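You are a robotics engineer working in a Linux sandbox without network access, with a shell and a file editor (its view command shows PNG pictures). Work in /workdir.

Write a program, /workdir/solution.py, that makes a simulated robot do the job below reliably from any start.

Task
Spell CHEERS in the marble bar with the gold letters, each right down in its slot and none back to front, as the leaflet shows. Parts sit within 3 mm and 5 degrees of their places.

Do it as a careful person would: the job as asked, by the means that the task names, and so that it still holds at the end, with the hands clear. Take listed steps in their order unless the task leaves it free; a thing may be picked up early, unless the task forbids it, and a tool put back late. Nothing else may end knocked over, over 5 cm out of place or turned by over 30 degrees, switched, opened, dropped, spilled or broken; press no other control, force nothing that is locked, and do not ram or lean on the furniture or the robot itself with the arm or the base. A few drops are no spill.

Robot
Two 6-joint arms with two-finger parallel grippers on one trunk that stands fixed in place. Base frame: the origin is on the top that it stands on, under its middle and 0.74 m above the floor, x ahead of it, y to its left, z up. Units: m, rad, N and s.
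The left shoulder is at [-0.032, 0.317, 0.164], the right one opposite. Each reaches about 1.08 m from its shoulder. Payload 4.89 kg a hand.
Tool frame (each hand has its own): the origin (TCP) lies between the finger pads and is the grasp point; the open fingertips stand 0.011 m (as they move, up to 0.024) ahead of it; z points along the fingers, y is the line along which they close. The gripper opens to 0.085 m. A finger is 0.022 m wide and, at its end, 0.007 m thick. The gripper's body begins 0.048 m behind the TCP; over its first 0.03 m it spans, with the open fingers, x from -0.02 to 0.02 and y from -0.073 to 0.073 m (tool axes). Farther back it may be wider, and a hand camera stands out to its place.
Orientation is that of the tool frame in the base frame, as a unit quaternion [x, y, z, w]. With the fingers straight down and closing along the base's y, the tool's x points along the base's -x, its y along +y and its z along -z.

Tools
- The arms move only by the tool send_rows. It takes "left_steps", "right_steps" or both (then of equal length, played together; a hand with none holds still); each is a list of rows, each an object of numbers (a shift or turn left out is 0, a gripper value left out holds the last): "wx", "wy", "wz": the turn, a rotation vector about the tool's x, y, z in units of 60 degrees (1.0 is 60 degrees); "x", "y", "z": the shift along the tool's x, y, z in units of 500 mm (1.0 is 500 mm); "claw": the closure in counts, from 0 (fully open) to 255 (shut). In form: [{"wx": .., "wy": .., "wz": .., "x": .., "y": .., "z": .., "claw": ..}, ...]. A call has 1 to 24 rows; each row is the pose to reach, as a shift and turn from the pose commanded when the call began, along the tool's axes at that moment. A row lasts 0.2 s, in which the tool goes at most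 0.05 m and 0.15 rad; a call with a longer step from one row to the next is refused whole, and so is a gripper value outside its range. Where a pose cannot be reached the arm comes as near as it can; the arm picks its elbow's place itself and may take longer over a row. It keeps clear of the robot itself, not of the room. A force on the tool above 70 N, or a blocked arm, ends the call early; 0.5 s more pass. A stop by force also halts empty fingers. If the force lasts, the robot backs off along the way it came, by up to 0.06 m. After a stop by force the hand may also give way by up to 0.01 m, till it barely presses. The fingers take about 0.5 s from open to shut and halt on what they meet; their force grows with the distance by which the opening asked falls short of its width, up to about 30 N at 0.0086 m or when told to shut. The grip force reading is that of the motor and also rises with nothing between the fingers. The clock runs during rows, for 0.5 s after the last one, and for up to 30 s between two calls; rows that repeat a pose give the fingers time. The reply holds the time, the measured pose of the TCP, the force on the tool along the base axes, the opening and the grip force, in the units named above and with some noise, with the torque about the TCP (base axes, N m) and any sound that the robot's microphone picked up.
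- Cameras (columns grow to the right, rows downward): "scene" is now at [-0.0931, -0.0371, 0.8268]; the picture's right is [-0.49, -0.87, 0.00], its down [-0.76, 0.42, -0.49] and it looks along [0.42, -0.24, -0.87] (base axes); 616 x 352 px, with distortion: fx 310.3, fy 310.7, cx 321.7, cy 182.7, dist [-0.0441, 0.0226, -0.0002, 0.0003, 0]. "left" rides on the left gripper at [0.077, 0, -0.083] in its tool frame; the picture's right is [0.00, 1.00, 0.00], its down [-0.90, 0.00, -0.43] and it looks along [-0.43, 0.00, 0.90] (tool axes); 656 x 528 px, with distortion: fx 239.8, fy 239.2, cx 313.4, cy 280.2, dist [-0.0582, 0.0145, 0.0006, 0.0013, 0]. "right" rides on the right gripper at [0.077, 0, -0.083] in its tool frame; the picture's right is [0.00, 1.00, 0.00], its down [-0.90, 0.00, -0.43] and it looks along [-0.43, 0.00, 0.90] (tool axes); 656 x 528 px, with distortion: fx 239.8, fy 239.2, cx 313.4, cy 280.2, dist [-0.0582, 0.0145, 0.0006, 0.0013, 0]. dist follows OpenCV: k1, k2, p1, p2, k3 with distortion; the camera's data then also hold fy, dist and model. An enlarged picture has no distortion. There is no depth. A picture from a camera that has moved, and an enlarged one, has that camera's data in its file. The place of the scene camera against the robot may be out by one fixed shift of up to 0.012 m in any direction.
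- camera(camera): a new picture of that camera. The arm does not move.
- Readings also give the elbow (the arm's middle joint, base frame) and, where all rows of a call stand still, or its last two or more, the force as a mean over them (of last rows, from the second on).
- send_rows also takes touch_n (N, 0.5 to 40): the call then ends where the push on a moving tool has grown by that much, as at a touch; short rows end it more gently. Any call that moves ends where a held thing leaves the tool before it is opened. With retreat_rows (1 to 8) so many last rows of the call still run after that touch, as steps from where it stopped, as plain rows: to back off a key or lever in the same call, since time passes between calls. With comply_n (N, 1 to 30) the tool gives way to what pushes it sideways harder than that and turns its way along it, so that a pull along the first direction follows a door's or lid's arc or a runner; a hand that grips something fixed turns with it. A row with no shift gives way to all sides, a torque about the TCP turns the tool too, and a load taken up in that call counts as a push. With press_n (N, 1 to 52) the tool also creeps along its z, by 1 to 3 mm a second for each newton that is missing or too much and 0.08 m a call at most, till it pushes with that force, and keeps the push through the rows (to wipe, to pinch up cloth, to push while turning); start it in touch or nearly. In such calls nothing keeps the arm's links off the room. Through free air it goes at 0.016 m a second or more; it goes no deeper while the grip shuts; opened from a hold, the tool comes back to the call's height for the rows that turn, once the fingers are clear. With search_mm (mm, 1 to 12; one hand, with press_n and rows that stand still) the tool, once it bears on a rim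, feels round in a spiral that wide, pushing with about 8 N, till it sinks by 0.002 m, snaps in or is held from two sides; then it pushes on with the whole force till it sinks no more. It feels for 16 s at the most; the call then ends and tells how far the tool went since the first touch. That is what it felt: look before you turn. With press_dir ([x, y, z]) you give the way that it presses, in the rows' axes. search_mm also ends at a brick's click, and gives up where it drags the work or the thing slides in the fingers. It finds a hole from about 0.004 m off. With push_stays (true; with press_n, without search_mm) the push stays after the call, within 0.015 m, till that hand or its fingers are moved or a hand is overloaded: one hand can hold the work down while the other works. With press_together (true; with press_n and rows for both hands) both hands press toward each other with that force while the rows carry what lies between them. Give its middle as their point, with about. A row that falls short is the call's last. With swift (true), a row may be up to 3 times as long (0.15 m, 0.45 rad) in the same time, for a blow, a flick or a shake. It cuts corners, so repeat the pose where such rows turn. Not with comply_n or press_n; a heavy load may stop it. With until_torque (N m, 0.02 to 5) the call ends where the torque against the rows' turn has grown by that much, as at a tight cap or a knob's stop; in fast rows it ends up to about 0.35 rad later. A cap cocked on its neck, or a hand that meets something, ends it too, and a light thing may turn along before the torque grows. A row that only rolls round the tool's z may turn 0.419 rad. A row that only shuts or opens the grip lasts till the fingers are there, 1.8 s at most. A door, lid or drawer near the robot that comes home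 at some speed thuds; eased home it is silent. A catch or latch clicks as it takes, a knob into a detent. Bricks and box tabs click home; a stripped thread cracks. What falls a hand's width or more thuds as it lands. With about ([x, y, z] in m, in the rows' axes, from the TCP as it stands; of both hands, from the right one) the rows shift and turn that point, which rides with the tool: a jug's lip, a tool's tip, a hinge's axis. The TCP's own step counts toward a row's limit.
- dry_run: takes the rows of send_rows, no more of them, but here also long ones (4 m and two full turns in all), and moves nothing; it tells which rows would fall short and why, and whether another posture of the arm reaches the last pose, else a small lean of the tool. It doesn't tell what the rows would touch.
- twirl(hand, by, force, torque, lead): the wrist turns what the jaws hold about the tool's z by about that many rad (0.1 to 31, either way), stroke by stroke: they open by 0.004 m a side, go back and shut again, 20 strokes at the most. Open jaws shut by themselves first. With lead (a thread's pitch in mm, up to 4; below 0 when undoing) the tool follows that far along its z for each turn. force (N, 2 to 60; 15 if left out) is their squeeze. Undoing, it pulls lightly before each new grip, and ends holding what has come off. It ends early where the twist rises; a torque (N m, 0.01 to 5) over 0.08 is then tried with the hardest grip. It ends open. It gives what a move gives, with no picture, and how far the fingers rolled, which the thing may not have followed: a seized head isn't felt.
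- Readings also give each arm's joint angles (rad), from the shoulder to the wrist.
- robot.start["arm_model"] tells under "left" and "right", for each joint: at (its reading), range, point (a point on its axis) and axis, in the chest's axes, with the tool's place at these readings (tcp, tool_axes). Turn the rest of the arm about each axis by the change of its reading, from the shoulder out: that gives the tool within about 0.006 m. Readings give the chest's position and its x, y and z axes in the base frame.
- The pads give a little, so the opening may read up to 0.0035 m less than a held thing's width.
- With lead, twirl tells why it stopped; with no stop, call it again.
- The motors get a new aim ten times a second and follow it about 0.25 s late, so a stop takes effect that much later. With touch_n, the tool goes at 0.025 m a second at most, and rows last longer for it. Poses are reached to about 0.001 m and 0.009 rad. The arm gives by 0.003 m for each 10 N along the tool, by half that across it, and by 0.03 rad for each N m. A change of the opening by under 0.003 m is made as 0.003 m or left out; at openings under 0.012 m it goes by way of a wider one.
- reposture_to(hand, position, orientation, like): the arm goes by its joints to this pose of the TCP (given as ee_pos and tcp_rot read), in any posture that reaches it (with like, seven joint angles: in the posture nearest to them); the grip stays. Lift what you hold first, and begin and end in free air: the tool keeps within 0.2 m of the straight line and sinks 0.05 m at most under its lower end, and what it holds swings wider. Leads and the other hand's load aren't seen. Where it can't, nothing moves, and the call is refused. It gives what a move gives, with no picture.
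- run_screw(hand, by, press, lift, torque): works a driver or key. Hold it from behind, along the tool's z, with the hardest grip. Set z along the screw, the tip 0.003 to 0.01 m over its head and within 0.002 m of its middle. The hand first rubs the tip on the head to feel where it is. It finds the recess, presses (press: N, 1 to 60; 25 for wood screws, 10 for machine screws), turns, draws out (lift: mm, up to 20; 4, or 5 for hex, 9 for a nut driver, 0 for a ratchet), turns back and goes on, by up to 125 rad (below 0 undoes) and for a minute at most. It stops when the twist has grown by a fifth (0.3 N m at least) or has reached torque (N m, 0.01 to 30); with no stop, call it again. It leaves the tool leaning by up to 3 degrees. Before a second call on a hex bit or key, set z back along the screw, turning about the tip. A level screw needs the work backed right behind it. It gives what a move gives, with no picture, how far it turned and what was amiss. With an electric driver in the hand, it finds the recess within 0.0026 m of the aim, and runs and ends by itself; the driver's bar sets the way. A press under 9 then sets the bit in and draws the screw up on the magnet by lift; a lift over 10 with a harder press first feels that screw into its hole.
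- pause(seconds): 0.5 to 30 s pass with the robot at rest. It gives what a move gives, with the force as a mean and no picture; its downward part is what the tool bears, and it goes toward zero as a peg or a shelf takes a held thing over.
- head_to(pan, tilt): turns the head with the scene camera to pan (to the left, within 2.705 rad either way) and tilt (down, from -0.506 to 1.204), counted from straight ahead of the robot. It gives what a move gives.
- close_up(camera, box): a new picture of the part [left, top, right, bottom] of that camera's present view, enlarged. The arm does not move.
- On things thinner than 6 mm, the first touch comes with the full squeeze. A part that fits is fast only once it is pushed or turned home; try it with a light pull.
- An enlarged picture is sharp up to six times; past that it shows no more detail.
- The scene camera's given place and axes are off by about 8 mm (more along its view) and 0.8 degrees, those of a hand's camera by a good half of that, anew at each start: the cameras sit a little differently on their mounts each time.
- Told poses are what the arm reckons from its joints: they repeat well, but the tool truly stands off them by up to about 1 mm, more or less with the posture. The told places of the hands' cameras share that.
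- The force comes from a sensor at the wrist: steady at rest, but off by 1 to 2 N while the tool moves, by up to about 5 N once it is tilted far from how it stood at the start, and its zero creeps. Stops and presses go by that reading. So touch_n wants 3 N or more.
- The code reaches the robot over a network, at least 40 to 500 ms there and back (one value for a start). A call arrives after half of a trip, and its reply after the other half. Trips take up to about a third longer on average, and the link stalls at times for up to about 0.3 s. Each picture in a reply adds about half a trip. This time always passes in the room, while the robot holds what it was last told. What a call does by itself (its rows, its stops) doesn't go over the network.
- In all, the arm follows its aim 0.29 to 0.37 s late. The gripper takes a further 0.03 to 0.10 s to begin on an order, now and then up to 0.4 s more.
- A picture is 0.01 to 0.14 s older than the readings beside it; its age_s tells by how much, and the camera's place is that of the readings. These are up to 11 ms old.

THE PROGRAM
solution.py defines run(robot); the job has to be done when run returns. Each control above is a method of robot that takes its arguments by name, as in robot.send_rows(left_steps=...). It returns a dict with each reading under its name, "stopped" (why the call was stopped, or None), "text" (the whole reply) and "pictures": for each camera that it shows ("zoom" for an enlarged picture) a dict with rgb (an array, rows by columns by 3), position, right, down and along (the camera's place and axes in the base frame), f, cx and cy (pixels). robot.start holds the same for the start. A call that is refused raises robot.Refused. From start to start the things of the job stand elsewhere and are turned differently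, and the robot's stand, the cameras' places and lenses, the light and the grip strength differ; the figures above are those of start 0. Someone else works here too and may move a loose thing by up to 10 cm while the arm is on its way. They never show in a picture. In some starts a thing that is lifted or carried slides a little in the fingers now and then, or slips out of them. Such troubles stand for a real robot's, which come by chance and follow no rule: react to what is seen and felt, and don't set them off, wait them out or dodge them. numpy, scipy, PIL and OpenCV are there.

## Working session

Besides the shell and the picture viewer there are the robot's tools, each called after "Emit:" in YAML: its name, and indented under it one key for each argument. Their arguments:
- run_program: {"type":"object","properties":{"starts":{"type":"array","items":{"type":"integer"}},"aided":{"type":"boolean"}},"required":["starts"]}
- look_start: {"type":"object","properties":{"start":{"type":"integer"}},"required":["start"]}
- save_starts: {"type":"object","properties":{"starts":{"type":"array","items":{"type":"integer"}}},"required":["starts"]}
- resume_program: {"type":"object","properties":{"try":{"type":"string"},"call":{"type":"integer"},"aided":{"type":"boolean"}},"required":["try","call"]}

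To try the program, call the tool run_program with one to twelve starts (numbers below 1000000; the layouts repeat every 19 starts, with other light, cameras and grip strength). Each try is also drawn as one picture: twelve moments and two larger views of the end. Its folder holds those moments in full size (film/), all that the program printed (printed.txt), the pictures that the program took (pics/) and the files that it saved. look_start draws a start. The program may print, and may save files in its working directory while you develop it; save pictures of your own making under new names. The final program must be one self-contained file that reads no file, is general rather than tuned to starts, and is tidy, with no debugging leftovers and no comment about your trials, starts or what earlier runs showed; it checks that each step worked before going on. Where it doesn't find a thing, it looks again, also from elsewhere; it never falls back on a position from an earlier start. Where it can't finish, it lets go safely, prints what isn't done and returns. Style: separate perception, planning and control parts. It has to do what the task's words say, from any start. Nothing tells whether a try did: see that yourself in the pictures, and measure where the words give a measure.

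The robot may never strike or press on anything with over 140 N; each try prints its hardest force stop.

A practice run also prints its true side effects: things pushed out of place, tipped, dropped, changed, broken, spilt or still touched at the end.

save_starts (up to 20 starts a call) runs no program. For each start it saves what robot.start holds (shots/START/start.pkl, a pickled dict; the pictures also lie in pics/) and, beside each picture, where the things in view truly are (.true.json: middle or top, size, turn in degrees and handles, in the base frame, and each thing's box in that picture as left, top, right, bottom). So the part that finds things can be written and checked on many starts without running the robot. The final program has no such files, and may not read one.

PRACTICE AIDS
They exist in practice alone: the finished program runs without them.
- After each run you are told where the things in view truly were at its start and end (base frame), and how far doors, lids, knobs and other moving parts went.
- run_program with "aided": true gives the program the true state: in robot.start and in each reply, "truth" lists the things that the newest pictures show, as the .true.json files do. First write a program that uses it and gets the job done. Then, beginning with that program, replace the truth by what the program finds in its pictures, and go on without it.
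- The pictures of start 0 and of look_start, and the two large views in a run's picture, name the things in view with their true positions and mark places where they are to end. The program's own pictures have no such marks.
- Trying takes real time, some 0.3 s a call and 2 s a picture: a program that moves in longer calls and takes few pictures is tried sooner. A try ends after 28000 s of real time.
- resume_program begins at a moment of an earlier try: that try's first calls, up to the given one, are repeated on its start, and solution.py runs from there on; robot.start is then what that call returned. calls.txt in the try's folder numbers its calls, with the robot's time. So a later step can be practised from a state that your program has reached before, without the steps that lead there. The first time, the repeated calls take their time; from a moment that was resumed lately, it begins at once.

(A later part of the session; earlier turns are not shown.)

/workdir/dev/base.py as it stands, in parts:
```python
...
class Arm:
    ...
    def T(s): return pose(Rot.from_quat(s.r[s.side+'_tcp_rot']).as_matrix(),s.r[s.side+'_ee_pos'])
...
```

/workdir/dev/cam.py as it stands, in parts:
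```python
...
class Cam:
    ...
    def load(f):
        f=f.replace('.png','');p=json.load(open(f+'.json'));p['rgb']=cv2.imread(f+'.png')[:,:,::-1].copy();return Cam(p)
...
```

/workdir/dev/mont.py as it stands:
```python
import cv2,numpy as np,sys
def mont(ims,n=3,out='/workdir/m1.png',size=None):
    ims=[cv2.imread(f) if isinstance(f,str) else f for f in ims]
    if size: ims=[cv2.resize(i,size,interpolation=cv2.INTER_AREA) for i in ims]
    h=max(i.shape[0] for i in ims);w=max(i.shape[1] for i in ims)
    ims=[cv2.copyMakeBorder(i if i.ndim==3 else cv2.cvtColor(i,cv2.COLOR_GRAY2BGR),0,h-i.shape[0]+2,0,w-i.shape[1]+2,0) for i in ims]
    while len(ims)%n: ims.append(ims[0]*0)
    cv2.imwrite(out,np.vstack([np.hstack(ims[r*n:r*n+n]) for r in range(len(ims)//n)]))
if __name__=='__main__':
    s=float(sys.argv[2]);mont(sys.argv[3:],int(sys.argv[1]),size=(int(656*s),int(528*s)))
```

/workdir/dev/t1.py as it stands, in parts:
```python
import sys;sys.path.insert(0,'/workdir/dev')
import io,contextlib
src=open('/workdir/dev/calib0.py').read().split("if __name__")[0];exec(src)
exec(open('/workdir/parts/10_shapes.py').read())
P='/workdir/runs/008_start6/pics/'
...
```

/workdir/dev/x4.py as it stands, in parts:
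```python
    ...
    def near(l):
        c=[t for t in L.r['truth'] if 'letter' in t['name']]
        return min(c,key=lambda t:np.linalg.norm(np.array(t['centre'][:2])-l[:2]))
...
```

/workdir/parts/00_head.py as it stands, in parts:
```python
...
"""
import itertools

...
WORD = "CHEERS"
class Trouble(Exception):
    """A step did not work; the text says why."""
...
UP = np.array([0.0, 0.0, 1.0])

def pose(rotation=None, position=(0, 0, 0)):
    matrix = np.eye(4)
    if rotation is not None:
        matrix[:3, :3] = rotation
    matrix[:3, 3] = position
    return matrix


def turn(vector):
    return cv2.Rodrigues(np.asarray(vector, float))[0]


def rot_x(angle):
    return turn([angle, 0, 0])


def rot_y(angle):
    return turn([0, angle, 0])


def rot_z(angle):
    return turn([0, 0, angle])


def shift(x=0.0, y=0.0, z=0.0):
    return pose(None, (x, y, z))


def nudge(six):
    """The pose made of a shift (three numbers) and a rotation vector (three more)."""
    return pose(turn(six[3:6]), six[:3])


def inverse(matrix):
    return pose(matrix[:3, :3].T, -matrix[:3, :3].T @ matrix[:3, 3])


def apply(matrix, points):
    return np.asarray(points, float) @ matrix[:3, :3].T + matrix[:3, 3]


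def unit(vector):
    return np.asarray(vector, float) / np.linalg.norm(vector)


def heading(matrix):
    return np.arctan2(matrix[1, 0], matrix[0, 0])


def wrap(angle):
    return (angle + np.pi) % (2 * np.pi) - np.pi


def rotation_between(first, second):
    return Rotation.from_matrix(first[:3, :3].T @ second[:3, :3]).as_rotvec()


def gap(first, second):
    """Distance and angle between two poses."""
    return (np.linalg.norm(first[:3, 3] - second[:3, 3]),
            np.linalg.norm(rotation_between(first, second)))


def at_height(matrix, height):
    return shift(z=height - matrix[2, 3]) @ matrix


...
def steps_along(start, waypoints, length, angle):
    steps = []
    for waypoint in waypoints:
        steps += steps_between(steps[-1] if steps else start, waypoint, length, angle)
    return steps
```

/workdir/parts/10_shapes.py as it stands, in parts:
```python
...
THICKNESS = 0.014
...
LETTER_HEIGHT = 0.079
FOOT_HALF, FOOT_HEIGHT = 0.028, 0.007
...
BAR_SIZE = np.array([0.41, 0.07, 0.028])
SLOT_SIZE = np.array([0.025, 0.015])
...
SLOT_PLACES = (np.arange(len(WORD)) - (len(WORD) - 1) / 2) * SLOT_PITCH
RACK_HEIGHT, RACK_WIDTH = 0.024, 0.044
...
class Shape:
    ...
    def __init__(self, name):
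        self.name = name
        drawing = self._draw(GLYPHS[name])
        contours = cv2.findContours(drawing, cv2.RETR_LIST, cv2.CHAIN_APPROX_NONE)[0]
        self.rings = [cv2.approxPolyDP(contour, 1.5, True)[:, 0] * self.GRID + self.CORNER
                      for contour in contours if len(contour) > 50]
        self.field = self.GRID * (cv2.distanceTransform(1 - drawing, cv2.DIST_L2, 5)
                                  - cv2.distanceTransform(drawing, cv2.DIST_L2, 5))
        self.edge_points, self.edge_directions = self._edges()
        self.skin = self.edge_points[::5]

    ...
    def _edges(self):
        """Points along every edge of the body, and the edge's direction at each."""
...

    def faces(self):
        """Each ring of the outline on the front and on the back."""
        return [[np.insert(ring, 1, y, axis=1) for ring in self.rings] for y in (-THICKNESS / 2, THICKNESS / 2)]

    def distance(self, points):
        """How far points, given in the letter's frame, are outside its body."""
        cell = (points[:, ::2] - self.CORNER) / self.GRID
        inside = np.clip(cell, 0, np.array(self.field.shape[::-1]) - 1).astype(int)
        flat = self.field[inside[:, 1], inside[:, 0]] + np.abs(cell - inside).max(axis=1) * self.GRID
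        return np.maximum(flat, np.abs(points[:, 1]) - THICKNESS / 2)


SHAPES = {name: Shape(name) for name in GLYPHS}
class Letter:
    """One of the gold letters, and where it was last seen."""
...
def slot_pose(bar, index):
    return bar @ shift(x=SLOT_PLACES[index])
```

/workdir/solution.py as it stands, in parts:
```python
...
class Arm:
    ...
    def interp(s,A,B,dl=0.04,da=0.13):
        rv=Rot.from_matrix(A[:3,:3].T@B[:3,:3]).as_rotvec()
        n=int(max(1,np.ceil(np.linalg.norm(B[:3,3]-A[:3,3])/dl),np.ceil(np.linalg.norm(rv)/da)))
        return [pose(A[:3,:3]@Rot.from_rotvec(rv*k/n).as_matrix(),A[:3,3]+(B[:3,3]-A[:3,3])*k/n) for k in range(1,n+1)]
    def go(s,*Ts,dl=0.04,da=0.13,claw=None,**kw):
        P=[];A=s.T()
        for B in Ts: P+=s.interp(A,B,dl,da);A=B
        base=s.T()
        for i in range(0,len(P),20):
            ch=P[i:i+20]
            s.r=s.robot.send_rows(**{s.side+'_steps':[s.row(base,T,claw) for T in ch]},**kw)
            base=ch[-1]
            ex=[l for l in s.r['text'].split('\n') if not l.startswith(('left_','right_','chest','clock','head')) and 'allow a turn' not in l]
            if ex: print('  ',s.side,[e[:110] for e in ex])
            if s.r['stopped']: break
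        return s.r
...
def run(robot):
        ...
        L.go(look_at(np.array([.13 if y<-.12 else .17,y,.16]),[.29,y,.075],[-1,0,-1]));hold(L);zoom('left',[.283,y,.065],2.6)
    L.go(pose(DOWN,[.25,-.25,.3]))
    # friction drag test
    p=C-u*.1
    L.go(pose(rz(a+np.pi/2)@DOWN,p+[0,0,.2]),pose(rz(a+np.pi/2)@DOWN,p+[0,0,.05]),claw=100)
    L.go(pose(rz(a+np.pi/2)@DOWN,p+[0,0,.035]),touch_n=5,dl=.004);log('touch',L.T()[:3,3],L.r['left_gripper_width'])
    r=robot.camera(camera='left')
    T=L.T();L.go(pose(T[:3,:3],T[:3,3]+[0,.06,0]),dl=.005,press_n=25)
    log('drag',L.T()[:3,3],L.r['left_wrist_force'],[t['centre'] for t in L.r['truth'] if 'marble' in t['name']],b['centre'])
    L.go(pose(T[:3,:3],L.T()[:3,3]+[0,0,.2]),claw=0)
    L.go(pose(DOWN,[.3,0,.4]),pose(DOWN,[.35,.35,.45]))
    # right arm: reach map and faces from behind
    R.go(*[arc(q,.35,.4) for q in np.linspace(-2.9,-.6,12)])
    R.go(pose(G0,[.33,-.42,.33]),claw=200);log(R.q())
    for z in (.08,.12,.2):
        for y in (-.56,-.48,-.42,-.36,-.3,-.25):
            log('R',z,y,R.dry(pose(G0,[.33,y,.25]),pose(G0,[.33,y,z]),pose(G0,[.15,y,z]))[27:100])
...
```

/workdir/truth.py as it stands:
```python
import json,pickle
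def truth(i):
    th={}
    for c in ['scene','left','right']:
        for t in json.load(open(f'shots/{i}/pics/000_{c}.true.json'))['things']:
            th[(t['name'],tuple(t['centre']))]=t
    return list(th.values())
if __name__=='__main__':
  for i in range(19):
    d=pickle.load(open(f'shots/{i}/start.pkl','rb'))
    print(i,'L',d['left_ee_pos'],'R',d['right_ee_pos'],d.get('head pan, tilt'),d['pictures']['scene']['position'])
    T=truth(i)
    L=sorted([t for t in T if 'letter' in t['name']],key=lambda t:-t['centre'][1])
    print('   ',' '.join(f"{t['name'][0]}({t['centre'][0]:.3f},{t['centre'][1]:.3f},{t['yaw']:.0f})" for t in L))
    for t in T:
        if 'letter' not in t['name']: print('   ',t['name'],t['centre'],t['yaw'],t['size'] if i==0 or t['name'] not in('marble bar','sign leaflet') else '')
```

View /workdir/m1.png

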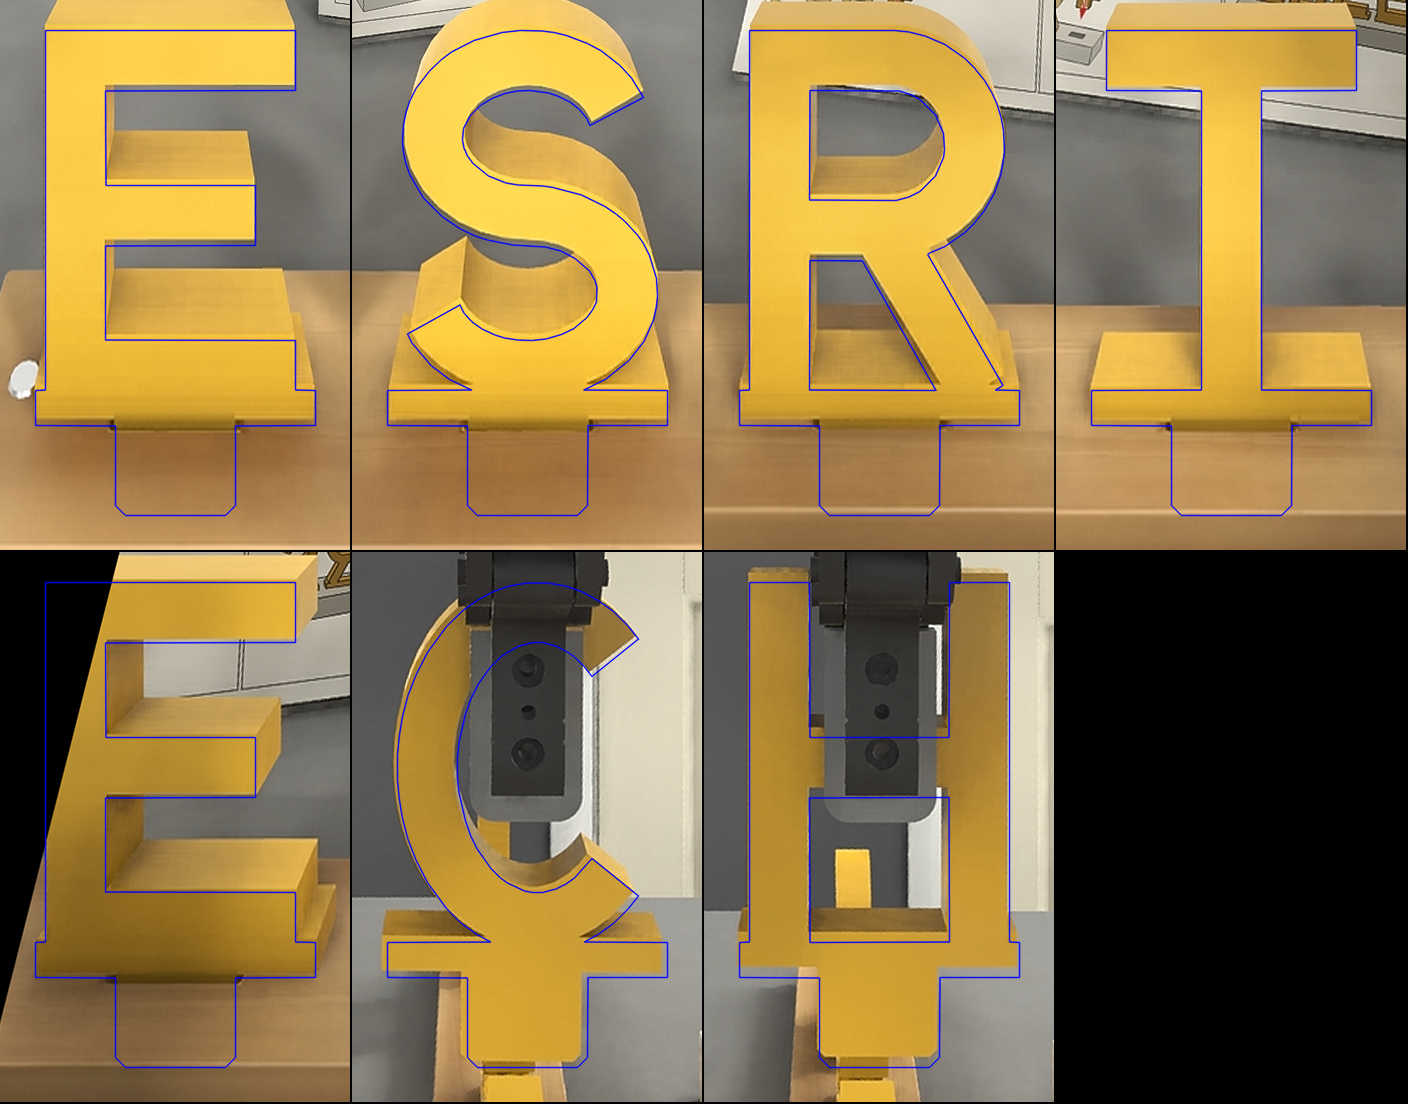

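```bash
cd /workdir; cat > parts/20_perception.py <<'E'


# ======================================================================
# Perception
# ======================================================================

class Camera:
    """What has been learnt about one hand's camera."""

    def __init__(self, picture):
        pixels = picture["rgb"].reshape(-1, 3).astype(np.float32)
        pixels = pixels[(pixels.mean(axis=1) > 70) & (pixels.max(axis=1) < 240)]
        self.cast = np.median(pixels / pixels.mean(axis=1)[:, None], axis=0)
        self.mount_error = np.eye(4)
        self.calibrated = False


class View:
    """A picture, the place from which it was taken, and its colours."""

    def __init__(self, picture, camera):
        self.camera = camera
        left, _, right = np.linalg.svd(np.column_stack([picture[key] for key in ("right", "down", "along")]))
        self.told_pose = pose(left @ right, picture["position"])
        self.focal = np.array([picture["f"], picture.get("fy", picture["f"])], float)
        self.centre = np.array([picture["cx"], picture["cy"]], float)
        self.distortion = np.array(picture.get("dist", np.zeros(5)), float)
        self.size = np.array(picture["rgb"].shape[1::-1])

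        colours = cv2.GaussianBlur(picture["rgb"].astype(np.float32), (0, 0), 0.6) / camera.cast
        red, green, blue = cv2.split(colours)
        self.grey = colours.mean(axis=2)
        self.yellow = green - blue
        self.saturation = self.yellow / (green + blue + 20)
        hue = self.yellow / np.maximum(red - blue, 1)
        self.gold = np.clip((hue - 0.56) / 0.06, 0, 1) * np.clip((self.saturation - 0.22) / 0.1, 0, 1)
        # +1 speaks for a letter and -1 against; black, like the fingers, says nothing.
        self.evidence = self.gold - (1 - self.gold) * np.clip((self.grey - 35) / 25, 0, 1)

    @property
    def pose(self):
        return self.told_pose @ self.camera.mount_error

    def project(self, points, place=None):
        local = apply(inverse(self.pose if place is None else place), points)
        x, y = np.moveaxis(local[..., :2] / np.maximum(local[..., 2:], 0.01), -1, 0)
        k1, k2, p1, p2, _ = self.distortion
        square = x * x + y * y
        gain = 1 + square * (k1 + square * k2)
        bent = np.stack([x * gain + 2 * p1 * x * y + p2 * (square + 2 * x * x),
                         y * gain + 2 * p2 * x * y + p1 * (square + 2 * y * y)], axis=-1)
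        return np.clip(bent * self.focal + self.centre, -3000, 3000)

    def onto_level(self, pixels, height):
        """Where the rays through these pixels meet a level plane."""
        lens = np.array([[self.focal[0], 0, self.centre[0]], [0, self.focal[1], self.centre[1]], [0, 0, 1]])
        flat = cv2.undistortPoints(np.asarray(pixels, float).reshape(-1, 1, 2), lens, self.distortion)[:, 0]
        rays = np.insert(flat, 2, 1, axis=1) @ self.pose[:3, :3].T
        return self.pose[:3, 3] + rays * (height - self.pose[2, 3]) / np.minimum(rays[:, 2:], -0.01)

    def edge_normals(self, points, directions):
        """The pixels of points on edges, and the unit normals of those edges in the picture."""
        pixels = self.project(points)
        normals = (self.project(points + 1e-4 * directions) - pixels)[:, ::-1] * [1, -1]
        return pixels, normals / (np.linalg.norm(normals, axis=1)[:, None] + 1e-12)


def sample(image, pixels, outside=np.nan):
    """The image's values at an array (rows, columns, 2) of pixels."""
    return cv2.remap(image, pixels.astype(np.float32), None, cv2.INTER_LINEAR, borderValue=outside)


def steepest_rise(image, pixels, normals, reach):
    """The places near the pixels where the image rises most along the normals, and by how much."""
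    offsets = np.arange(-reach - 2, reach + 2.01, 0.25)
    profiles = sample(image, pixels[:, None] + offsets[:, None] * normals[:, None])
    rises = np.nan_to_num(profiles[:, 8:] - profiles[:, :-8])
    offsets = offsets[4:-4]
    strength = rises.max(axis=1)
    near_peak = np.abs(offsets - offsets[rises.argmax(axis=1), None]) < 2
    weights = np.clip(rises - strength[:, None] / 2, 1e-9, None) * near_peak
    return pixels + normals * (weights @ offsets / weights.sum(axis=1))[:, None], strength


# ---------------------------------------------------------------- the bar

def slot_marks(view):
    """The black oblongs of a slot's size in pale surroundings: their middles and headings."""
    around = cv2.morphologyEx(view.grey, cv2.MORPH_CLOSE, np.ones((41, 41), np.uint8))
    dark = ((view.grey < 0.4 * around) & (around > 80)).astype(np.uint8)
    marks = []
    for contour in cv2.findContours(dark, cv2.RETR_LIST, cv2.CHAIN_APPROX_NONE)[0]:
        if len(contour) < 12:
            continue
        outline = view.onto_level(contour, BAR_SIZE[2])[:, :2].astype(np.float32)
        middle, (length, width), angle = cv2.minAreaRect(outline)
        if length < width:
            length, width, angle = width, length, angle + 90
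        if not (0.017 < length < 0.031 and 0.008 < width < 0.02):
            continue
        place = pose(rot_z(np.radians(angle)), (*middle, BAR_SIZE[2]))
        ring = view.project(apply(place, [[(x, y, 0) for x in (-0.015, 0, 0.015) for y in (-0.014, 0.014)]]))
        if np.median(sample(view.saturation, ring)) < 0.1 and np.median(sample(view.grey, ring)) > 80:
            marks.append((place[:3, 3], np.radians(angle)))
    return marks


def find_bar(views, free):
    """A rough pose of the bar, if the views show all of its free slots."""
    marks = [mark for view in views for mark in slot_marks(view)]
    middles = np.array([middle for middle, _ in marks])
    best, best_error = None, 0.01
    for (first, angle), (last, _) in itertools.product(marks, repeat=2):
        if len(free) > 1:
            angle = np.arctan2(last[1] - first[1], last[0] - first[0])
        if np.sin(angle) > 0:  # The word reads from the robot's left to its right.
            angle += np.pi
        bar = pose(rot_z(angle), first) @ shift(x=-SLOT_PLACES[free[0]])
        error = max(np.linalg.norm(middles - slot_pose(bar, index)[:3, 3], axis=1).min() for index in free)
        if error < best_error:
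            best, best_error = bar, error
    return best


def slot_rims(free):
    """Points round these slots in the bar's frame, and the rim's direction at each."""
    points, directions = [], []
    for index, side in itertools.product(free, (-1, 1)):
        for share in np.linspace(-0.33, 0.33, 5):
            points += [(SLOT_PLACES[index] + share * SLOT_SIZE[0], side * SLOT_SIZE[1] / 2, 0),
                       (SLOT_PLACES[index] + side * SLOT_SIZE[0] / 2, share * SLOT_SIZE[1], 0)]
            directions += [(side, 0, 0), (0, -side, 0)]
    return np.array(points), np.array(directions, float)


def fit_bar(views, bar, free, calibrate=False):
    """Fit the bar to the rims of its free slots; with calibrate, the camera's mount too.

    Returns the bar's pose and, for each free slot, the share of its rim that fits.
    """
    camera = views[0].camera
    points, directions = slot_rims(free)
    count = 10 if calibrate else 4
    mount = np.r_[camera.mount_error[:3, 3], rotation_between(np.eye(4), camera.mount_error)]

    def placed(values):
        return bar @ pose(rot_z(values[2]), (values[0], values[1], 0))

    def misses(values, sightings):
        error = nudge(values[4:]) if calibrate else camera.mount_error
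        rim = apply(placed(values), points)
        return np.array([((view.project(rim, view.told_pose @ error) - found) * normals).sum(axis=1) + values[3]
                         for view, (found, normals, _) in zip(views, sightings)])

    def residuals(values, sightings):
        used = np.array([clear for _, _, clear in sightings])
        spread = np.array([0.02, 0.02, 0.05, 0.5] + [0.004] * 3 + [0.008] * 3)[:count]
        return np.r_[misses(values, sightings)[used] / 0.3, values / spread]

    values = np.r_[np.zeros(4), mount][:count]
    for reach in (7, 4, 2, 2):
        sightings = []
        for view in views:
            pixels, normals = view.edge_normals(apply(placed(values), points), directions @ placed(values)[:3, :3].T)
            found, strength = steepest_rise(view.grey, pixels, normals, reach)
            inside = sample(view.grey, (found - 2.5 * normals)[None])[0]
            sightings.append((found, normals, (strength > 30) & (inside < strength)))
        values = least_squares(residuals, values, args=(sightings,), loss="cauchy", x_scale="jac").x
        if calibrate:
            camera.mount_error = nudge(values[4:])
    good = (np.abs(misses(values, sightings)) < 1) & np.array([clear for _, _, clear in sightings])
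    return placed(values), dict(zip(free, good.reshape(len(views), len(free), -1).mean(axis=2).max(axis=0)))


# ------------------------------------------------------------ the letters

def silhouette(view, shape, place, floor, scale=1):
    """A mask of what the letter shows above the floor, and the pixel of the mask's corner."""
    corners = apply(place, shape.corners)
    corners[..., 2] = np.maximum(corners[..., 2], floor)
    pixels = view.project(corners)
    low = np.clip(pixels.min(axis=(0, 1)) - 3, 0, view.size - 1).astype(int)
    high = np.clip(pixels.max(axis=(0, 1)) + 4, 1, view.size).astype(int)
    mask = np.zeros((high - low)[::-1] * scale, np.uint8)
    front, back = np.rint((pixels - low) * scale * 16).astype(np.int32)
    for face in (front, back):
        cv2.fillPoly(mask, np.split(face, shape.ring_ends[:-1]), 1, shift=4)
    for wall in np.stack([front, front[shape.following], back[shape.following], back], axis=1):
        cv2.fillConvexPoly(mask, wall, 1, shift=4)
    return mask, low


def overlap(views, shape, place, floor=-1.0):
    """The evidence for the letter at this place: in all, and as a share of the most it could be."""
    total = area = 0.0
    for view in views:
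        mask, (left, top) = silhouette(view, shape, place, floor)
        values = view.evidence[top:top + mask.shape[0], left:left + mask.shape[1]][mask > 0]
        pixel_area = (np.linalg.norm(view.pose[:3, 3] - place[:3, 3]) / view.focal[0]) ** 2
        total += values.sum()
        area += np.abs(values).sum()
    return total, total / max(area, 30.0)


def outline_sightings(view, shape, place, floor, reach):
    """Points of the letter's silhouette, where gold ends near each, and the outward normals."""
    points = apply(place, shape.edge_points)
    pixels, normals = view.edge_normals(points, shape.edge_directions @ place[:3, :3].T)
    mask, low = silhouette(view, shape, place, floor, scale=3)
    ahead, behind = sample(mask, np.stack([pixels + 0.7 * normals - low, pixels - 0.7 * normals - low]) * 3, 0)
    rim = (ahead != behind) & (points[:, 2] > floor - 0.001)
    if not rim.any():
        return np.zeros((0, 3)), np.zeros((0, 2)), np.zeros((0, 2))
    normals = (normals * np.where(behind, 1, -1)[:, None])[rim]
    found, strength = steepest_rise(view.yellow, pixels[rim], -normals, reach)
    inside, outside = sample(view.gold, np.stack([found - 2 * normals, found + 2.5 * normals]))
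    clear = (strength > 12) & (inside > 0.5) & (outside < 0.5)
    return shape.edge_points[rim][clear], found[clear], normals[clear]


def fit_letter(views, shape, guess, spread, floor=-1.0, reaches=(0.005, 0.003, 0.0015, 0.001)):
    """Fit the letter's silhouette to the gold in the views.

    spread says how far off the guess may be: along and round the letter's three axes.
    """
    spread = np.asarray(spread, float)
    scales = [view.focal[0] / np.linalg.norm(view.pose[:3, 3] - apply(guess, (0, 0, 0.04))) for view in views]

    def placed(values):
        return guess @ shift(z=0.04) @ nudge(values[:6] * spread) @ shift(z=-0.04)

    def residuals(values, sightings):
        place = placed(values)
        misses = [(((view.project(apply(place, points)) - found) * normals).sum(axis=1) / scale + values[6] * 2e-4)
                  / (0.0002 + 0.2 / scale) for view, scale, (points, found, normals) in zip(views, scales, sightings)]
        return np.concatenate(misses + [values] * 2)

    values = np.zeros(7)  # The last one is how much wider than life gold looks.
    for reach in reaches:
        sightings = [outline_sightings(view, shape, placed(values), floor, max(2, reach * scale))
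                     for view, scale in zip(views, scales)]
        values = least_squares(residuals, values, args=(sightings,), loss="soft_l1", max_nfev=12).x
    return placed(values)


STANDING = (0.004, 0.004, 0.001, 0.02, 0.02, 0.03)


def recognise(views, place):
    """The letter that stands near this place, facing either way, and how sure that is (0 to 1)."""
    floor = place[2, 3]
    trials = []
    for shape, facing in itertools.product(SHAPES.values(), (0, np.pi)):
        if facing and shape.symmetric:
            continue
        starts = [place @ pose(rot_z(facing), (x, 0, 0)) for x in np.linspace(-0.006, 0.006, 7)]
        scores = [overlap(views, shape, start, floor)[0] for start in starts]
        trials.append((max(scores), shape, starts[np.argmax(scores)]))
    fits = []
    for _, shape, start in sorted(trials, key=lambda trial: -trial[0])[:4]:
        fitted = fit_letter(views, shape, start, STANDING, floor)
        fits.append((*overlap(views, shape, fitted, floor), Letter(shape, fitted)))
    (total, share, letter), (runner_up, _, _) = sorted(fits, key=lambda fit: -fit[0])[:2]
    return letter, share, 1 - runner_up / max(total, 1.0)


def gold_in_all(views, points):
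    """For an array (rows, columns, 3) of points: do at least two views show gold, and none deny it?"""
    evidence = np.array([sample(view.evidence, view.project(points), 0) for view in views])
    return ((evidence > 0.5).sum(axis=0) >= 2) & (evidence.min(axis=0) > -0.5)


def find_row(views):
    """The line of the letters' tops: its pose on the rack, and its length."""
    x, y = np.meshgrid(np.arange(0.0, 0.7, 0.002), np.arange(-0.9, 0.9, 0.002))
    grid = np.stack([x, y, np.full_like(x, RACK_HEIGHT + LETTER_HEIGHT - 0.004)], axis=-1)
    tops = grid[gold_in_all(views, grid)][:, :2].astype(np.float32)
    if len(tops) < 200:
        return None
    dx, dy, x, y = cv2.fitLine(tops, cv2.DIST_WELSCH, 0.004, 1e-4, 1e-3).ravel()
    row = pose(rot_z(np.arctan2(dy, dx) + (np.pi if dy > 0 else 0)), (x, y, RACK_HEIGHT))
    along, across, _ = apply(inverse(row), np.insert(tops, 2, 0, axis=1)).T
    first, last = np.percentile(along[np.abs(across) < 0.01], (0.3, 99.7))
    return row @ shift(x=(first + last) / 2), last - first


def letter_places(views, row, length):
    """The places along the row where a gold foot stands on the rack."""
    along = np.arange(-length / 2 - 0.1, length / 2 + 0.1, 0.002)
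    foot = np.array([(x, 0, FOOT_HEIGHT / 2) for x in np.linspace(-FOOT_HALF, FOOT_HALF, 29)])
    points = apply(row, foot + np.outer(along, (1, 0, 0))[:, None])
    evidence = np.array([sample(view.evidence, view.project(points), 0) for view in views])
    score = np.where(evidence.min(axis=0) < -0.5, -1, evidence.max(axis=0)).mean(axis=1)
    score = np.convolve(score, np.ones(5) / 5, "same")
    places = []
    while score.max() > 0.6:
        places.append(along[score.argmax()])
        score[np.abs(along - places[-1]) < 2 * FOOT_HALF] = -1
    return [row @ shift(x=x) for x in sorted(places)]
E
python3 - <<'E'
import re
p='/workdir/parts/10_shapes.py';s=open(p).read()
s=s.replace('''        self.edge_points, self.edge_directions = self._edges()
''','''        self.symmetric = (drawing[:, 1:] != drawing[:, :0:-1]).sum() < 0.02 * drawing.sum()
        # The outline's corners on the front and on the back, and which corner follows which.
        self.corners = np.array([np.insert(np.vstack(self.rings), 1, y, axis=1)
                                 for y in (-THICKNESS / 2, THICKNESS / 2)])
        self.ring_ends = np.cumsum([len(ring) for ring in self.rings])
        self.following = np.concatenate([np.roll(np.arange(end - len(ring), end), -1)
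                                         for ring, end in zip(self.rings, self.ring_ends)])
        self.edge_points, self.edge_directions = self._edges()
''')
a=s.index('    def faces(self)');b=s.index('    def distance(')
s=s[:a]+s[b:]
open(p,'w').write(s)
E
cat > dev/lib.py <<'E'
import sys,glob,json,time,pickle
sys.path.insert(0,'/workdir/dev')
for _f in sorted(glob.glob('/workdir/parts/*.py')): exec(compile(open(_f).read(),_f,'exec'))
from mont import mont
np.set_printoptions(precision=4,suppress=True,linewidth=170)
def pic(f):
    f=f.replace('.png','');p=json.load(open(f+'.json'));p['rgb']=cv2.imread(f+'.png')[:,:,::-1].copy();return p
def view(f,cam=None):
    p=pic(f);v=View(p,cam or Camera(p));v.rgb=p['rgb'];return v
def overlay(v,items,floor=-1,k=1):
    im=cv2.resize(v.rgb[:,:,::-1],None,fx=k,fy=k,interpolation=cv2.INTER_CUBIC)
    for shape,place in items:
        m,low=silhouette(v,shape,place,floor,k)
        cv2.drawContours(im,cv2.findContours(m,cv2.RETR_LIST,cv2.CHAIN_APPROX_NONE)[0],-1,(255,0,0),1,offset=tuple(int(a) for a in low*k+(k-1)//2))
    return im
def fmt(T):
    return '(%.1f %.1f %.1f | %.1f %.1f %.1f)'%(*T[:3,3]*1000,*Rotation.from_matrix(T[:3,:3]).as_euler('xyz',degrees=True))
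E
cat > dev/t2.py <<'E'
exec(open('/workdir/dev/lib.py').read())
print({n:s.symmetric for n,s in SHAPES.items()})
P='/workdir/runs/008_start6/pics/'
cam=Camera(pic(P+'000_left'))
vs=[view(P+f'{i:03d}_left',cam) for i in (0,6,10,14,18,21)]
free=list(range(6))
t=time.time();print([len(slot_marks(v)) for v in vs]);b=find_bar(vs[:2],free);print(fmt(b),time.time()-t)
b,q=fit_bar(vs,b,free,True);print(fmt(b),q,fmt(cam.mount_error),time.time()-t)
row,L=find_row(vs);print(fmt(row),L,time.time()-t)
fv=[view(P+f'{i:03d}_left',cam) for i in (26,31,35,40)]
pl=letter_places(vs+fv,row,L);print([round(p[1,3],3) for p in pl])
for p in pl:
    l,share,margin=recognise(fv,p);print(l.shape.name,fmt(l.pose),'%.2f %.2f'%(share,margin),round(time.time()-t,1))
ims=[]
for i in range(19):
    v=view(f'/workdir/shots/{i}/pics/000_left');b=find_bar([v],free)
    print(i,len(slot_marks(v)),end='; ')
    im=v.rgb[:,:,::-1].copy();im[v.gold>.5]=(255,0,0);ims.append(im[:330])
mont(ims[:18],3,'/workdir/m1.png',(525,264))
E
python3 dev/t2.py
```

```text
{'C': np.False_, 'H': np.True_, 'E': np.False_, 'R': np.False_, 'S': np.False_, 'O': np.True_, 'T': np.True_}
[2, 6, 4, 8, 6, 6]
(176.5 -264.9 28.0 | 0.0 0.0 -91.8) 0.036302804946899414
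(177.2 -265.7 28.0 | 0.0 0.0 -91.6) {0: np.float64(1.0), 1: np.float64(1.0), 2: np.float64(1.0), 3: np.float64(1.0), 4: np.float64(1.0), 5: np.float64(1.0)} (-2.4 -0.5 1.8 | 0.0 0.4 -0.0) 0.12304377555847168
(281.1 -271.0 24.0 | 0.0 0.0 -90.5) 0.5460320761275959 0.2561650276184082
[np.float64(-0.1), np.float64(-0.176)]
S (290.1 -100.1 24.9 | 0.1 -0.0 89.9) 0.81 0.30 0.6
R (290.0 -176.3 24.9 | -0.1 -0.3 -90.1) 0.82 0.16 0.9
0 7; 1 10; 2 8; 3 2; 4 0; 5 9; 6 2; 7 7; 8 12; 9 0; 10 3; 11 5; 12 8; 13 2; 14 2; 15 9; 16 6; 17 2; 18 1; 
```

View /workdir/m1.png

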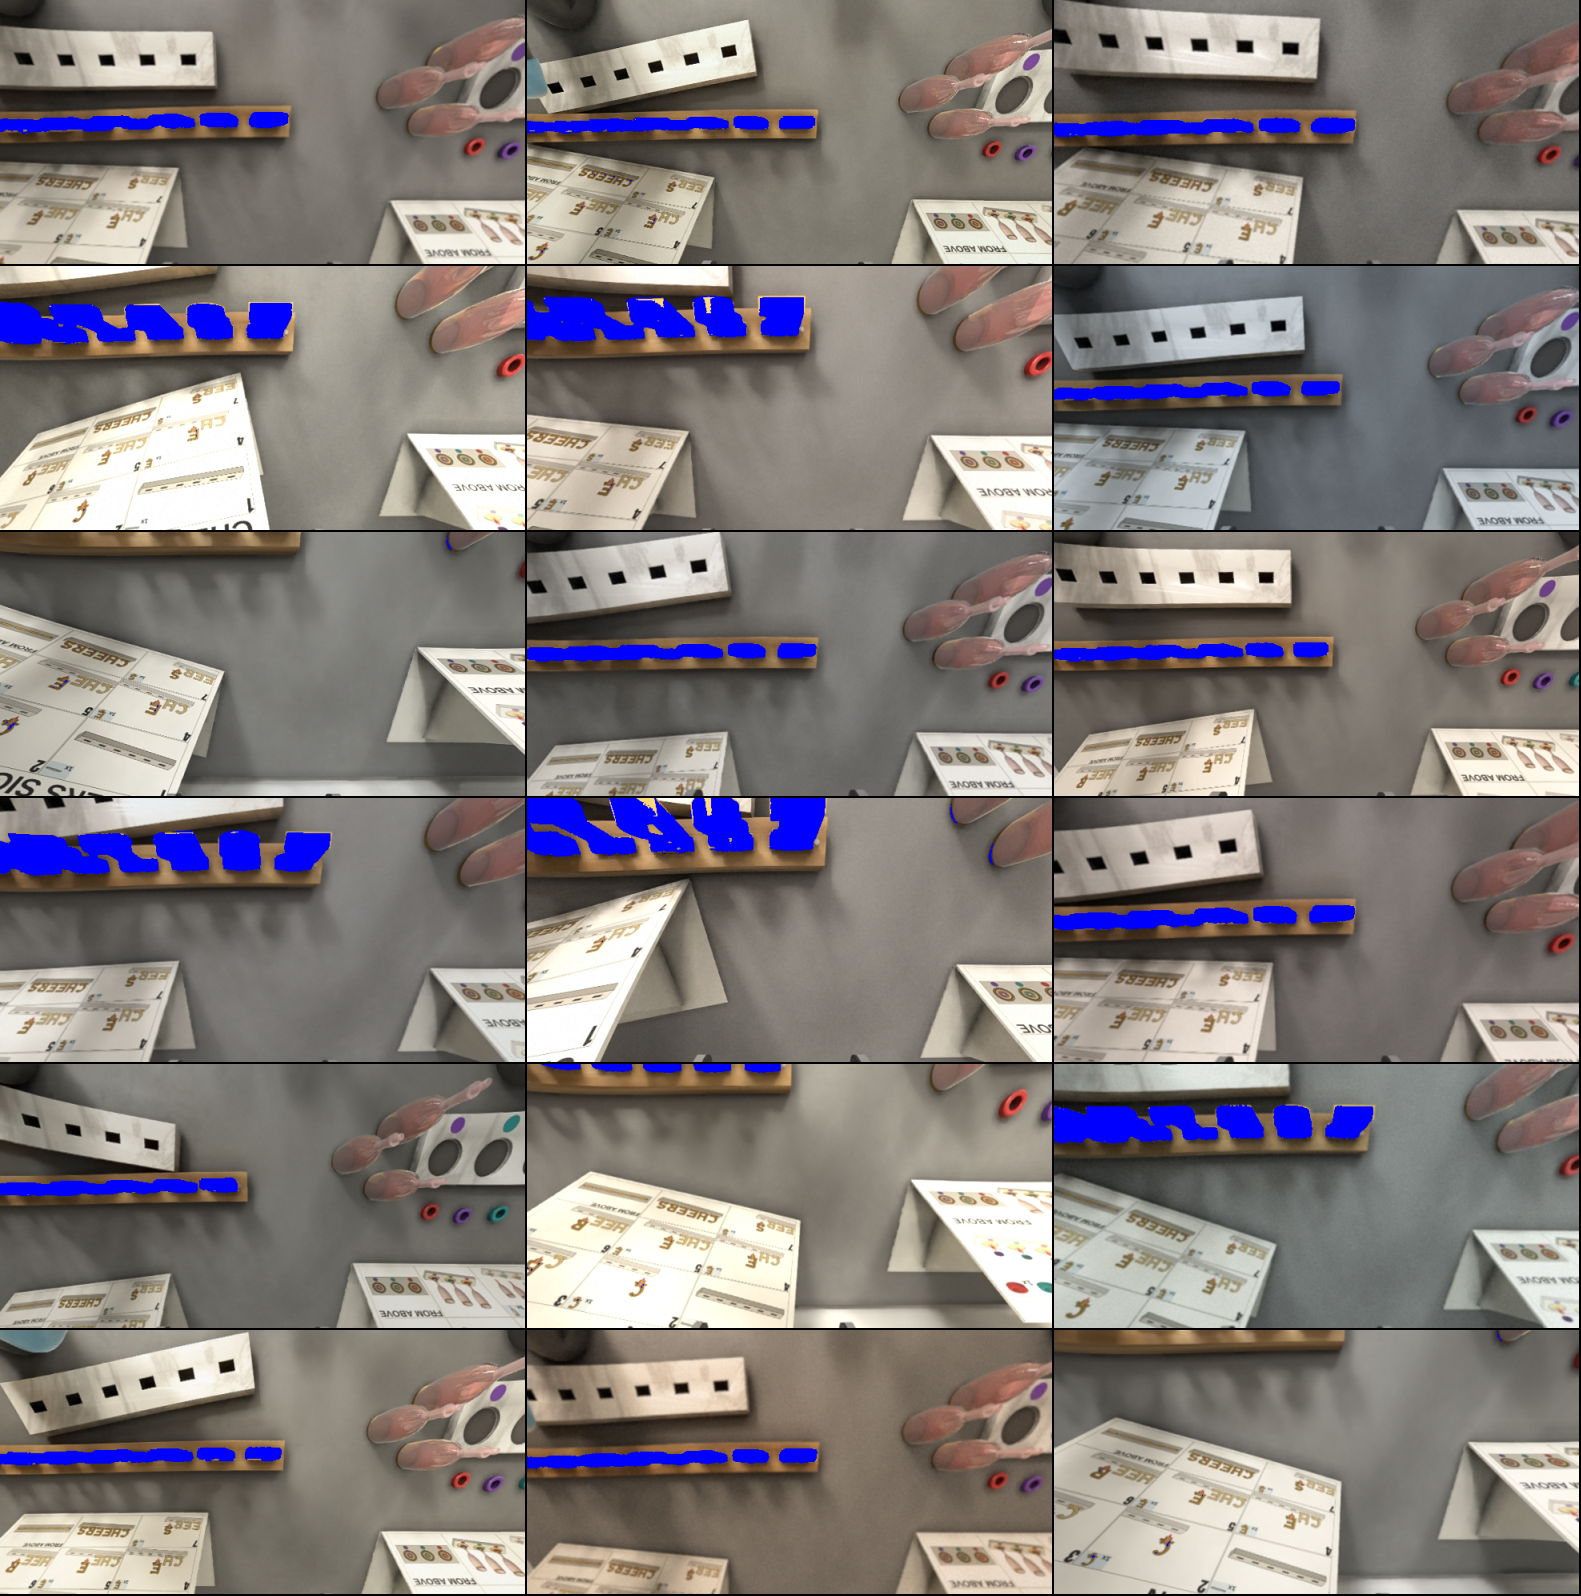

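```bash
cd /workdir; python3 - <<'E'
p='/workdir/parts/20_perception.py';s=open(p).read()
s=s.replace('''        self.gold = np.clip((hue - 0.56) / 0.06, 0, 1) * np.clip((self.saturation - 0.22) / 0.1, 0, 1)
        # +1 speaks for a letter and -1 against; black, like the fingers, says nothing.
        self.evidence = self.gold - (1 - self.gold) * np.clip((self.grey - 35) / 25, 0, 1)
''','''        golden = np.clip((hue - 0.56) / 0.06, 0, 1)
        self.gold = golden * np.clip((self.saturation - 0.22) / 0.1, 0, 1)
        glint = golden * np.clip((self.saturation - 0.12) / 0.06, 0, 1) * (self.grey > 150)
        # +1 speaks for a letter and -1 against; a glint says nothing, nor does black like the fingers.
        self.evidence = self.gold - (1 - np.maximum(self.gold, glint)) * np.clip((self.grey - 35) / 25, 0, 1)
''')
a=s.index('def find_bar(');b=s.index('def slot_rims(')
s=s[:a]+'''def bar_guesses(views, free):
    """Rough poses of the bar that put a mark on each of its free slots, the likeliest first."""
    marks = [mark for view in views for mark in slot_marks(view)]
    middles = np.array([middle for middle, _ in marks])
    guesses = []
    for (first, angle), (last, _) in itertools.product(marks, marks if len(free) > 1 else marks[:1]):
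        if len(free) > 1:
            angle = np.arctan2(last[1] - first[1], last[0] - first[0])
        if np.sin(angle) > 0:  # The word reads from the robot's left to its right.
            angle += np.pi
        bar = pose(rot_z(angle), first) @ shift(x=-SLOT_PLACES[free[0]])
        error = max(np.linalg.norm(middles - slot_pose(bar, index)[:3, 3], axis=1).min() for index in free)
        if error < 0.01:
            guesses.append((error, bar))
    return [bar for _, bar in sorted(guesses, key=lambda guess: guess[0])]


'''+s[b:]
s=s.replace('''# ------------------------------------------------------------ the letters
''','''def find_bar(views, free):
    """The bar's pose, if the views show all of its free slots."""
    for guess in bar_guesses(views, free)[:8]:
        bar, seen = fit_bar(views, guess, free)
        if np.mean(list(seen.values())) > 0.5:
            return bar
    return None


# ------------------------------------------------------------ the letters
''')
a=s.index('def find_row(')
s=s[:a]+'''def find_row(views):
    """The row of standing letters: the pose of its middle on the rack, and its length."""
    x, y = np.meshgrid(np.arange(0.0, 0.7, 0.002), np.arange(-0.9, 0.9, 0.002))
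    upright = np.logical_and.reduce([gold_in_all(views, np.stack([x, y, np.full_like(x, RACK_HEIGHT + z)], axis=-1))
                                     for z in (FOOT_HEIGHT, LETTER_HEIGHT - STROKE / 2)])
    spots = np.column_stack([x[upright], y[upright]]).astype(np.float32)
    if len(spots) < 200:
        return None
    dx, dy, x, y = cv2.fitLine(spots, cv2.DIST_WELSCH, 0.004, 1e-4, 1e-3).ravel()
    row = pose(rot_z(np.arctan2(dy, dx) + (np.pi if dy > 0 else 0)), (x, y, RACK_HEIGHT))
    along, across, _ = apply(inverse(row), np.insert(spots, 2, 0, axis=1)).T
    first, last = np.percentile(along[np.abs(across) < 0.01], (0.3, 99.7))
    return row @ shift(x=(first + last) / 2), last - first


def letter_places(views, row, length):
    """The places along the row where a gold foot stands on the rack, with a gap at either end."""
    along = np.arange(-length / 2 - 0.1, length / 2 + 0.1, 0.002)
    foot = np.linspace(-FOOT_HALF, FOOT_HALF, 29)
    gaps = np.outer((-1, 1), FOOT_HALF + np.linspace(0.002, 0.014, 7)).ravel()

    def mean_evidence(offsets):
        x = along[:, None] + offsets
        points = apply(row, np.stack([x, np.full_like(x, -THICKNESS / 2), np.full_like(x, FOOT_HEIGHT)], axis=-1))
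        evidence = np.array([sample(view.evidence, view.project(points), 0) for view in views])
        return (evidence.sum(axis=0) / np.maximum(np.abs(evidence).sum(axis=0), 0.5)).mean(axis=1)

    gold = mean_evidence(foot)
    score = np.where(gold > 0.3, gold - mean_evidence(gaps), 0)
    places = []
    while score.max() > 0.5:
        places.append(along[score.argmax()])
        score[np.abs(along - places[-1]) < 2 * FOOT_HALF] = 0
    return [row @ shift(x=x) for x in sorted(places)]


IN_HAND = (0.004, 0.001, 0.004, 0.004, 0.08, 0.004)


def find_in_hand(view, shape, tool, expected):
    """The held letter's pose in the tool's frame, which may have slid from the expected one."""
    def fitted(start):
        place = fit_letter([view], shape, start, IN_HAND)
        return (*overlap([view], shape, place), place)

    pivot = inverse(expected)[:3, 3]
    slides = [tool @ expected @ pose(rot_y(angle), pivot) @ shift(*(np.array([x, 0, z]) - pivot))
              for angle in np.radians(np.arange(-30, 31, 6))
              for x in np.arange(-0.018, 0.019, 0.006) for z in np.arange(-0.042, 0.01, 0.006)]
    slides.sort(key=lambda start: -overlap([view], shape, start)[0])
    fits = [fitted(start) for start in [tool @ expected] + slides[:3]]
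    best = max(fits, key=lambda fit: fit[0])
    _, share, place = fits[0] if fits[0][0] > 0.985 * best[0] else best
    return inverse(tool) @ place, share
'''
open(p,'w').write(s)
E
cat > parts/30_planning.py <<'E'


# ======================================================================
# Planning
# ======================================================================

DOWN = np.diag([-1.0, 1.0, -1.0])
CAMERA_MOUNT = np.array([0.077, 0.0, -0.083])
WIDEST = 0.085
HEADROOM = 0.28        # Nothing on the table is taller.
BASE_RADIUS = 0.095    # What the hands leave free round an arm's base.
JOINT_MARGIN = 0.14
LANE = 0.14            # The wanted distance between the bar's slots and the rack's letters.


class Chain:
    """An arm's kinematics, from the robot's own description of it."""

    def __init__(self, model, chest):
        self.used = [k for k, axis in enumerate(model["axis"]) if np.any(axis)]
        self.axes = np.array([unit(chest[:3, :3] @ model["axis"][k]) for k in self.used])
        self.points = apply(chest, np.array(model["point"])[self.used])
        self.rest = np.array(model["at"])[self.used]
        self.limits = np.array(model["range"])[self.used] + [JOINT_MARGIN, -JOINT_MARGIN]
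        left, _, right = np.linalg.svd(np.array(model["tool_axes"]).T)
        self.tool = chest @ pose(left @ right, model["tcp"])
        self.base = self.points[0] * [1, 1, 0]

    def forward(self, joints):
        """The tool's pose, and each joint's point and axis."""
        carried, points, axes = np.eye(4), [], []
        for point, axis, angle in zip(self.points, self.axes, joints - self.rest):
            points.append(apply(carried, point))
            axes.append(carried[:3, :3] @ axis)
            rotation = turn(axis * angle)
            carried = carried @ pose(rotation, point - rotation @ point)
        return carried @ self.tool, np.array(points), np.array(axes)

    def solve(self, goal, near=None):
        """The joint angles for a pose, next to given ones or else with the elbow up; None if out of reach."""
        joints = self._seed(goal) if near is None else near.copy()
        for _ in range(25):
            tool, points, axes = self.forward(joints)
            error = np.r_[goal[:3, 3] - tool[:3, 3], tool[:3, :3] @ rotation_between(tool, goal)]
            if np.abs(error).max() < 2e-4:
                if near is None:
                    joints[-1] = wrap(joints[-1])
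                within = np.all((joints > self.limits[:, 0]) & (joints < self.limits[:, 1]))
                return joints if within and joints[4] > 0.3 else None
            jacobian = np.hstack([np.cross(axes, tool[:3, 3] - points), axes])
            step = np.linalg.solve(jacobian @ jacobian.T + 1e-5 * np.eye(6), jacobian @ error)
            joints += step / max(1, np.abs(step).max() / 0.4)
        return None

    def _seed(self, goal):
        joints = self.facing(0.0)
        wrist, wanted = (apply(place, (0, 0, -0.24)) - self.base for place in (self.forward(joints)[0], goal))
        aside = np.arcsin(np.clip(wrist[1] / np.hypot(*wanted[:2]), -0.9, 0.9))
        joints = self.facing(np.arctan2(wanted[1], wanted[0]) - aside)
        across = self.forward(joints)[0][:3, :3].T @ goal[:3, :3]
        roll = np.arctan2(across[1, 0] - across[0, 1], across[0, 0] + across[1, 1])
        joints[-1] += roll * np.sign(self.axes[-1] @ self.tool[:3, 2])
        return joints

    def facing(self, azimuth):
        """A folded posture with the fingers down, well above the table, that faces this way."""
        return np.array([azimuth * self.axes[0, 2], -0.2, 1.6, 1.4, np.pi / 2, 0.0])

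    def limbs(self, joints):
        """Points along the forearm and the wrist."""
        tool, points, _ = self.forward(joints)
        corners = np.vstack([points[2:5], apply(tool, [(0, 0, -0.242), (0, 0, -0.17)])])
        return np.vstack([np.linspace(start, end, count) for start, end, count
                          in zip(corners, corners[1:], (10, 4, 4, 3))])


def fingertip(opening):
    """How far the fingertips stand ahead of the TCP."""
    return 0.024 - 0.013 * (max(opening - 0.01, 0) / 0.075) ** 2


def box_points(low, high, spacing):
    sides = [np.linspace(a, b, int(np.ceil((b - a) / spacing)) + 1) for a, b in zip(low, high)]
    return np.array(list(itertools.product(*sides)))


@functools.lru_cache(maxsize=64)
def hand_points(opening):
    """Points that fill the gripper and its camera, in the tool's frame."""
    tip, inner = fingertip(opening), opening / 2
    finger = np.vstack([box_points((-0.011, inner, tip - 0.006), (0.011, inner + 0.007, tip), 0.006),
                        box_points((-0.011, inner, tip - 0.042), (0.011, inner + 0.012, tip - 0.008), 0.007),
                        box_points((-0.0135, inner, tip - 0.06), (0.0135, inner + 0.031, tip - 0.042), 0.01),
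                        box_points((-0.0195, 0.03, -0.092), (0.0195, 0.068, -0.052), 0.014)])
    return np.vstack([finger, finger * [1, -1, 1],
                      box_points((-0.02, -0.03, -0.075), (0.02, 0.03, -0.05), 0.014),
                      box_points((-0.04, -0.036, -0.13), (0.04, 0.036, -0.075), 0.02),
                      box_points((-0.054, -0.019, -0.122), (-0.04, 0.019, -0.082), 0.014),
                      box_points((0.045, -0.02, -0.118), (0.097, 0.02, -0.081), 0.014)])


def block(frame, low, high):
    """A box as its six bounding planes."""
    normals = np.vstack([frame[:3, :3].T, -frame[:3, :3].T])
    return np.column_stack([normals, -normals @ frame[:3, 3] - np.r_[high, np.negative(low)]])


def letter_block(place):
    return block(place, (-FOOT_HALF, -THICKNESS / 2, -TAB_LENGTH), (FOOT_HALF, THICKNESS / 2, LETTER_HEIGHT))


class Scene:
    """What has been seen on the table."""

    def __init__(self, bases):
        self.bases = bases
        self.bar = None
        self.row, self.row_length = None, 0.0
        self.letters = []
        self.spelt = []  # The letters that sit in the bar.

    @property
    def free(self):
        return list(range(len(self.spelt), len(WORD)))

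    def rack_block(self):
        half = np.array([self.row_length / 2 + 0.02, RACK_WIDTH / 2])
        return block(self.row, (*-half, -1), (*half, 0))

    def bar_block(self):
        return block(self.bar, (*-BAR_SIZE[:2] / 2, -1), (*BAR_SIZE[:2] / 2, 0))

    def surroundings(self):
        """The hands go low only between the robot and the rack; the rest is taken to be in use."""
        far = 2.0
        if self.row is None:
            return [block(np.eye(4), (-far, -far, -1), (far, far, HEADROOM))]
        top = HEADROOM - RACK_HEIGHT
        behind = block(self.row, (-far, 0, -1), (far, far, top))
        behind[4] = block(self.row @ pose(rot_x(-0.34), (0, 0.035, 0)), (-far, 0, -far), (far, far, far))[4]
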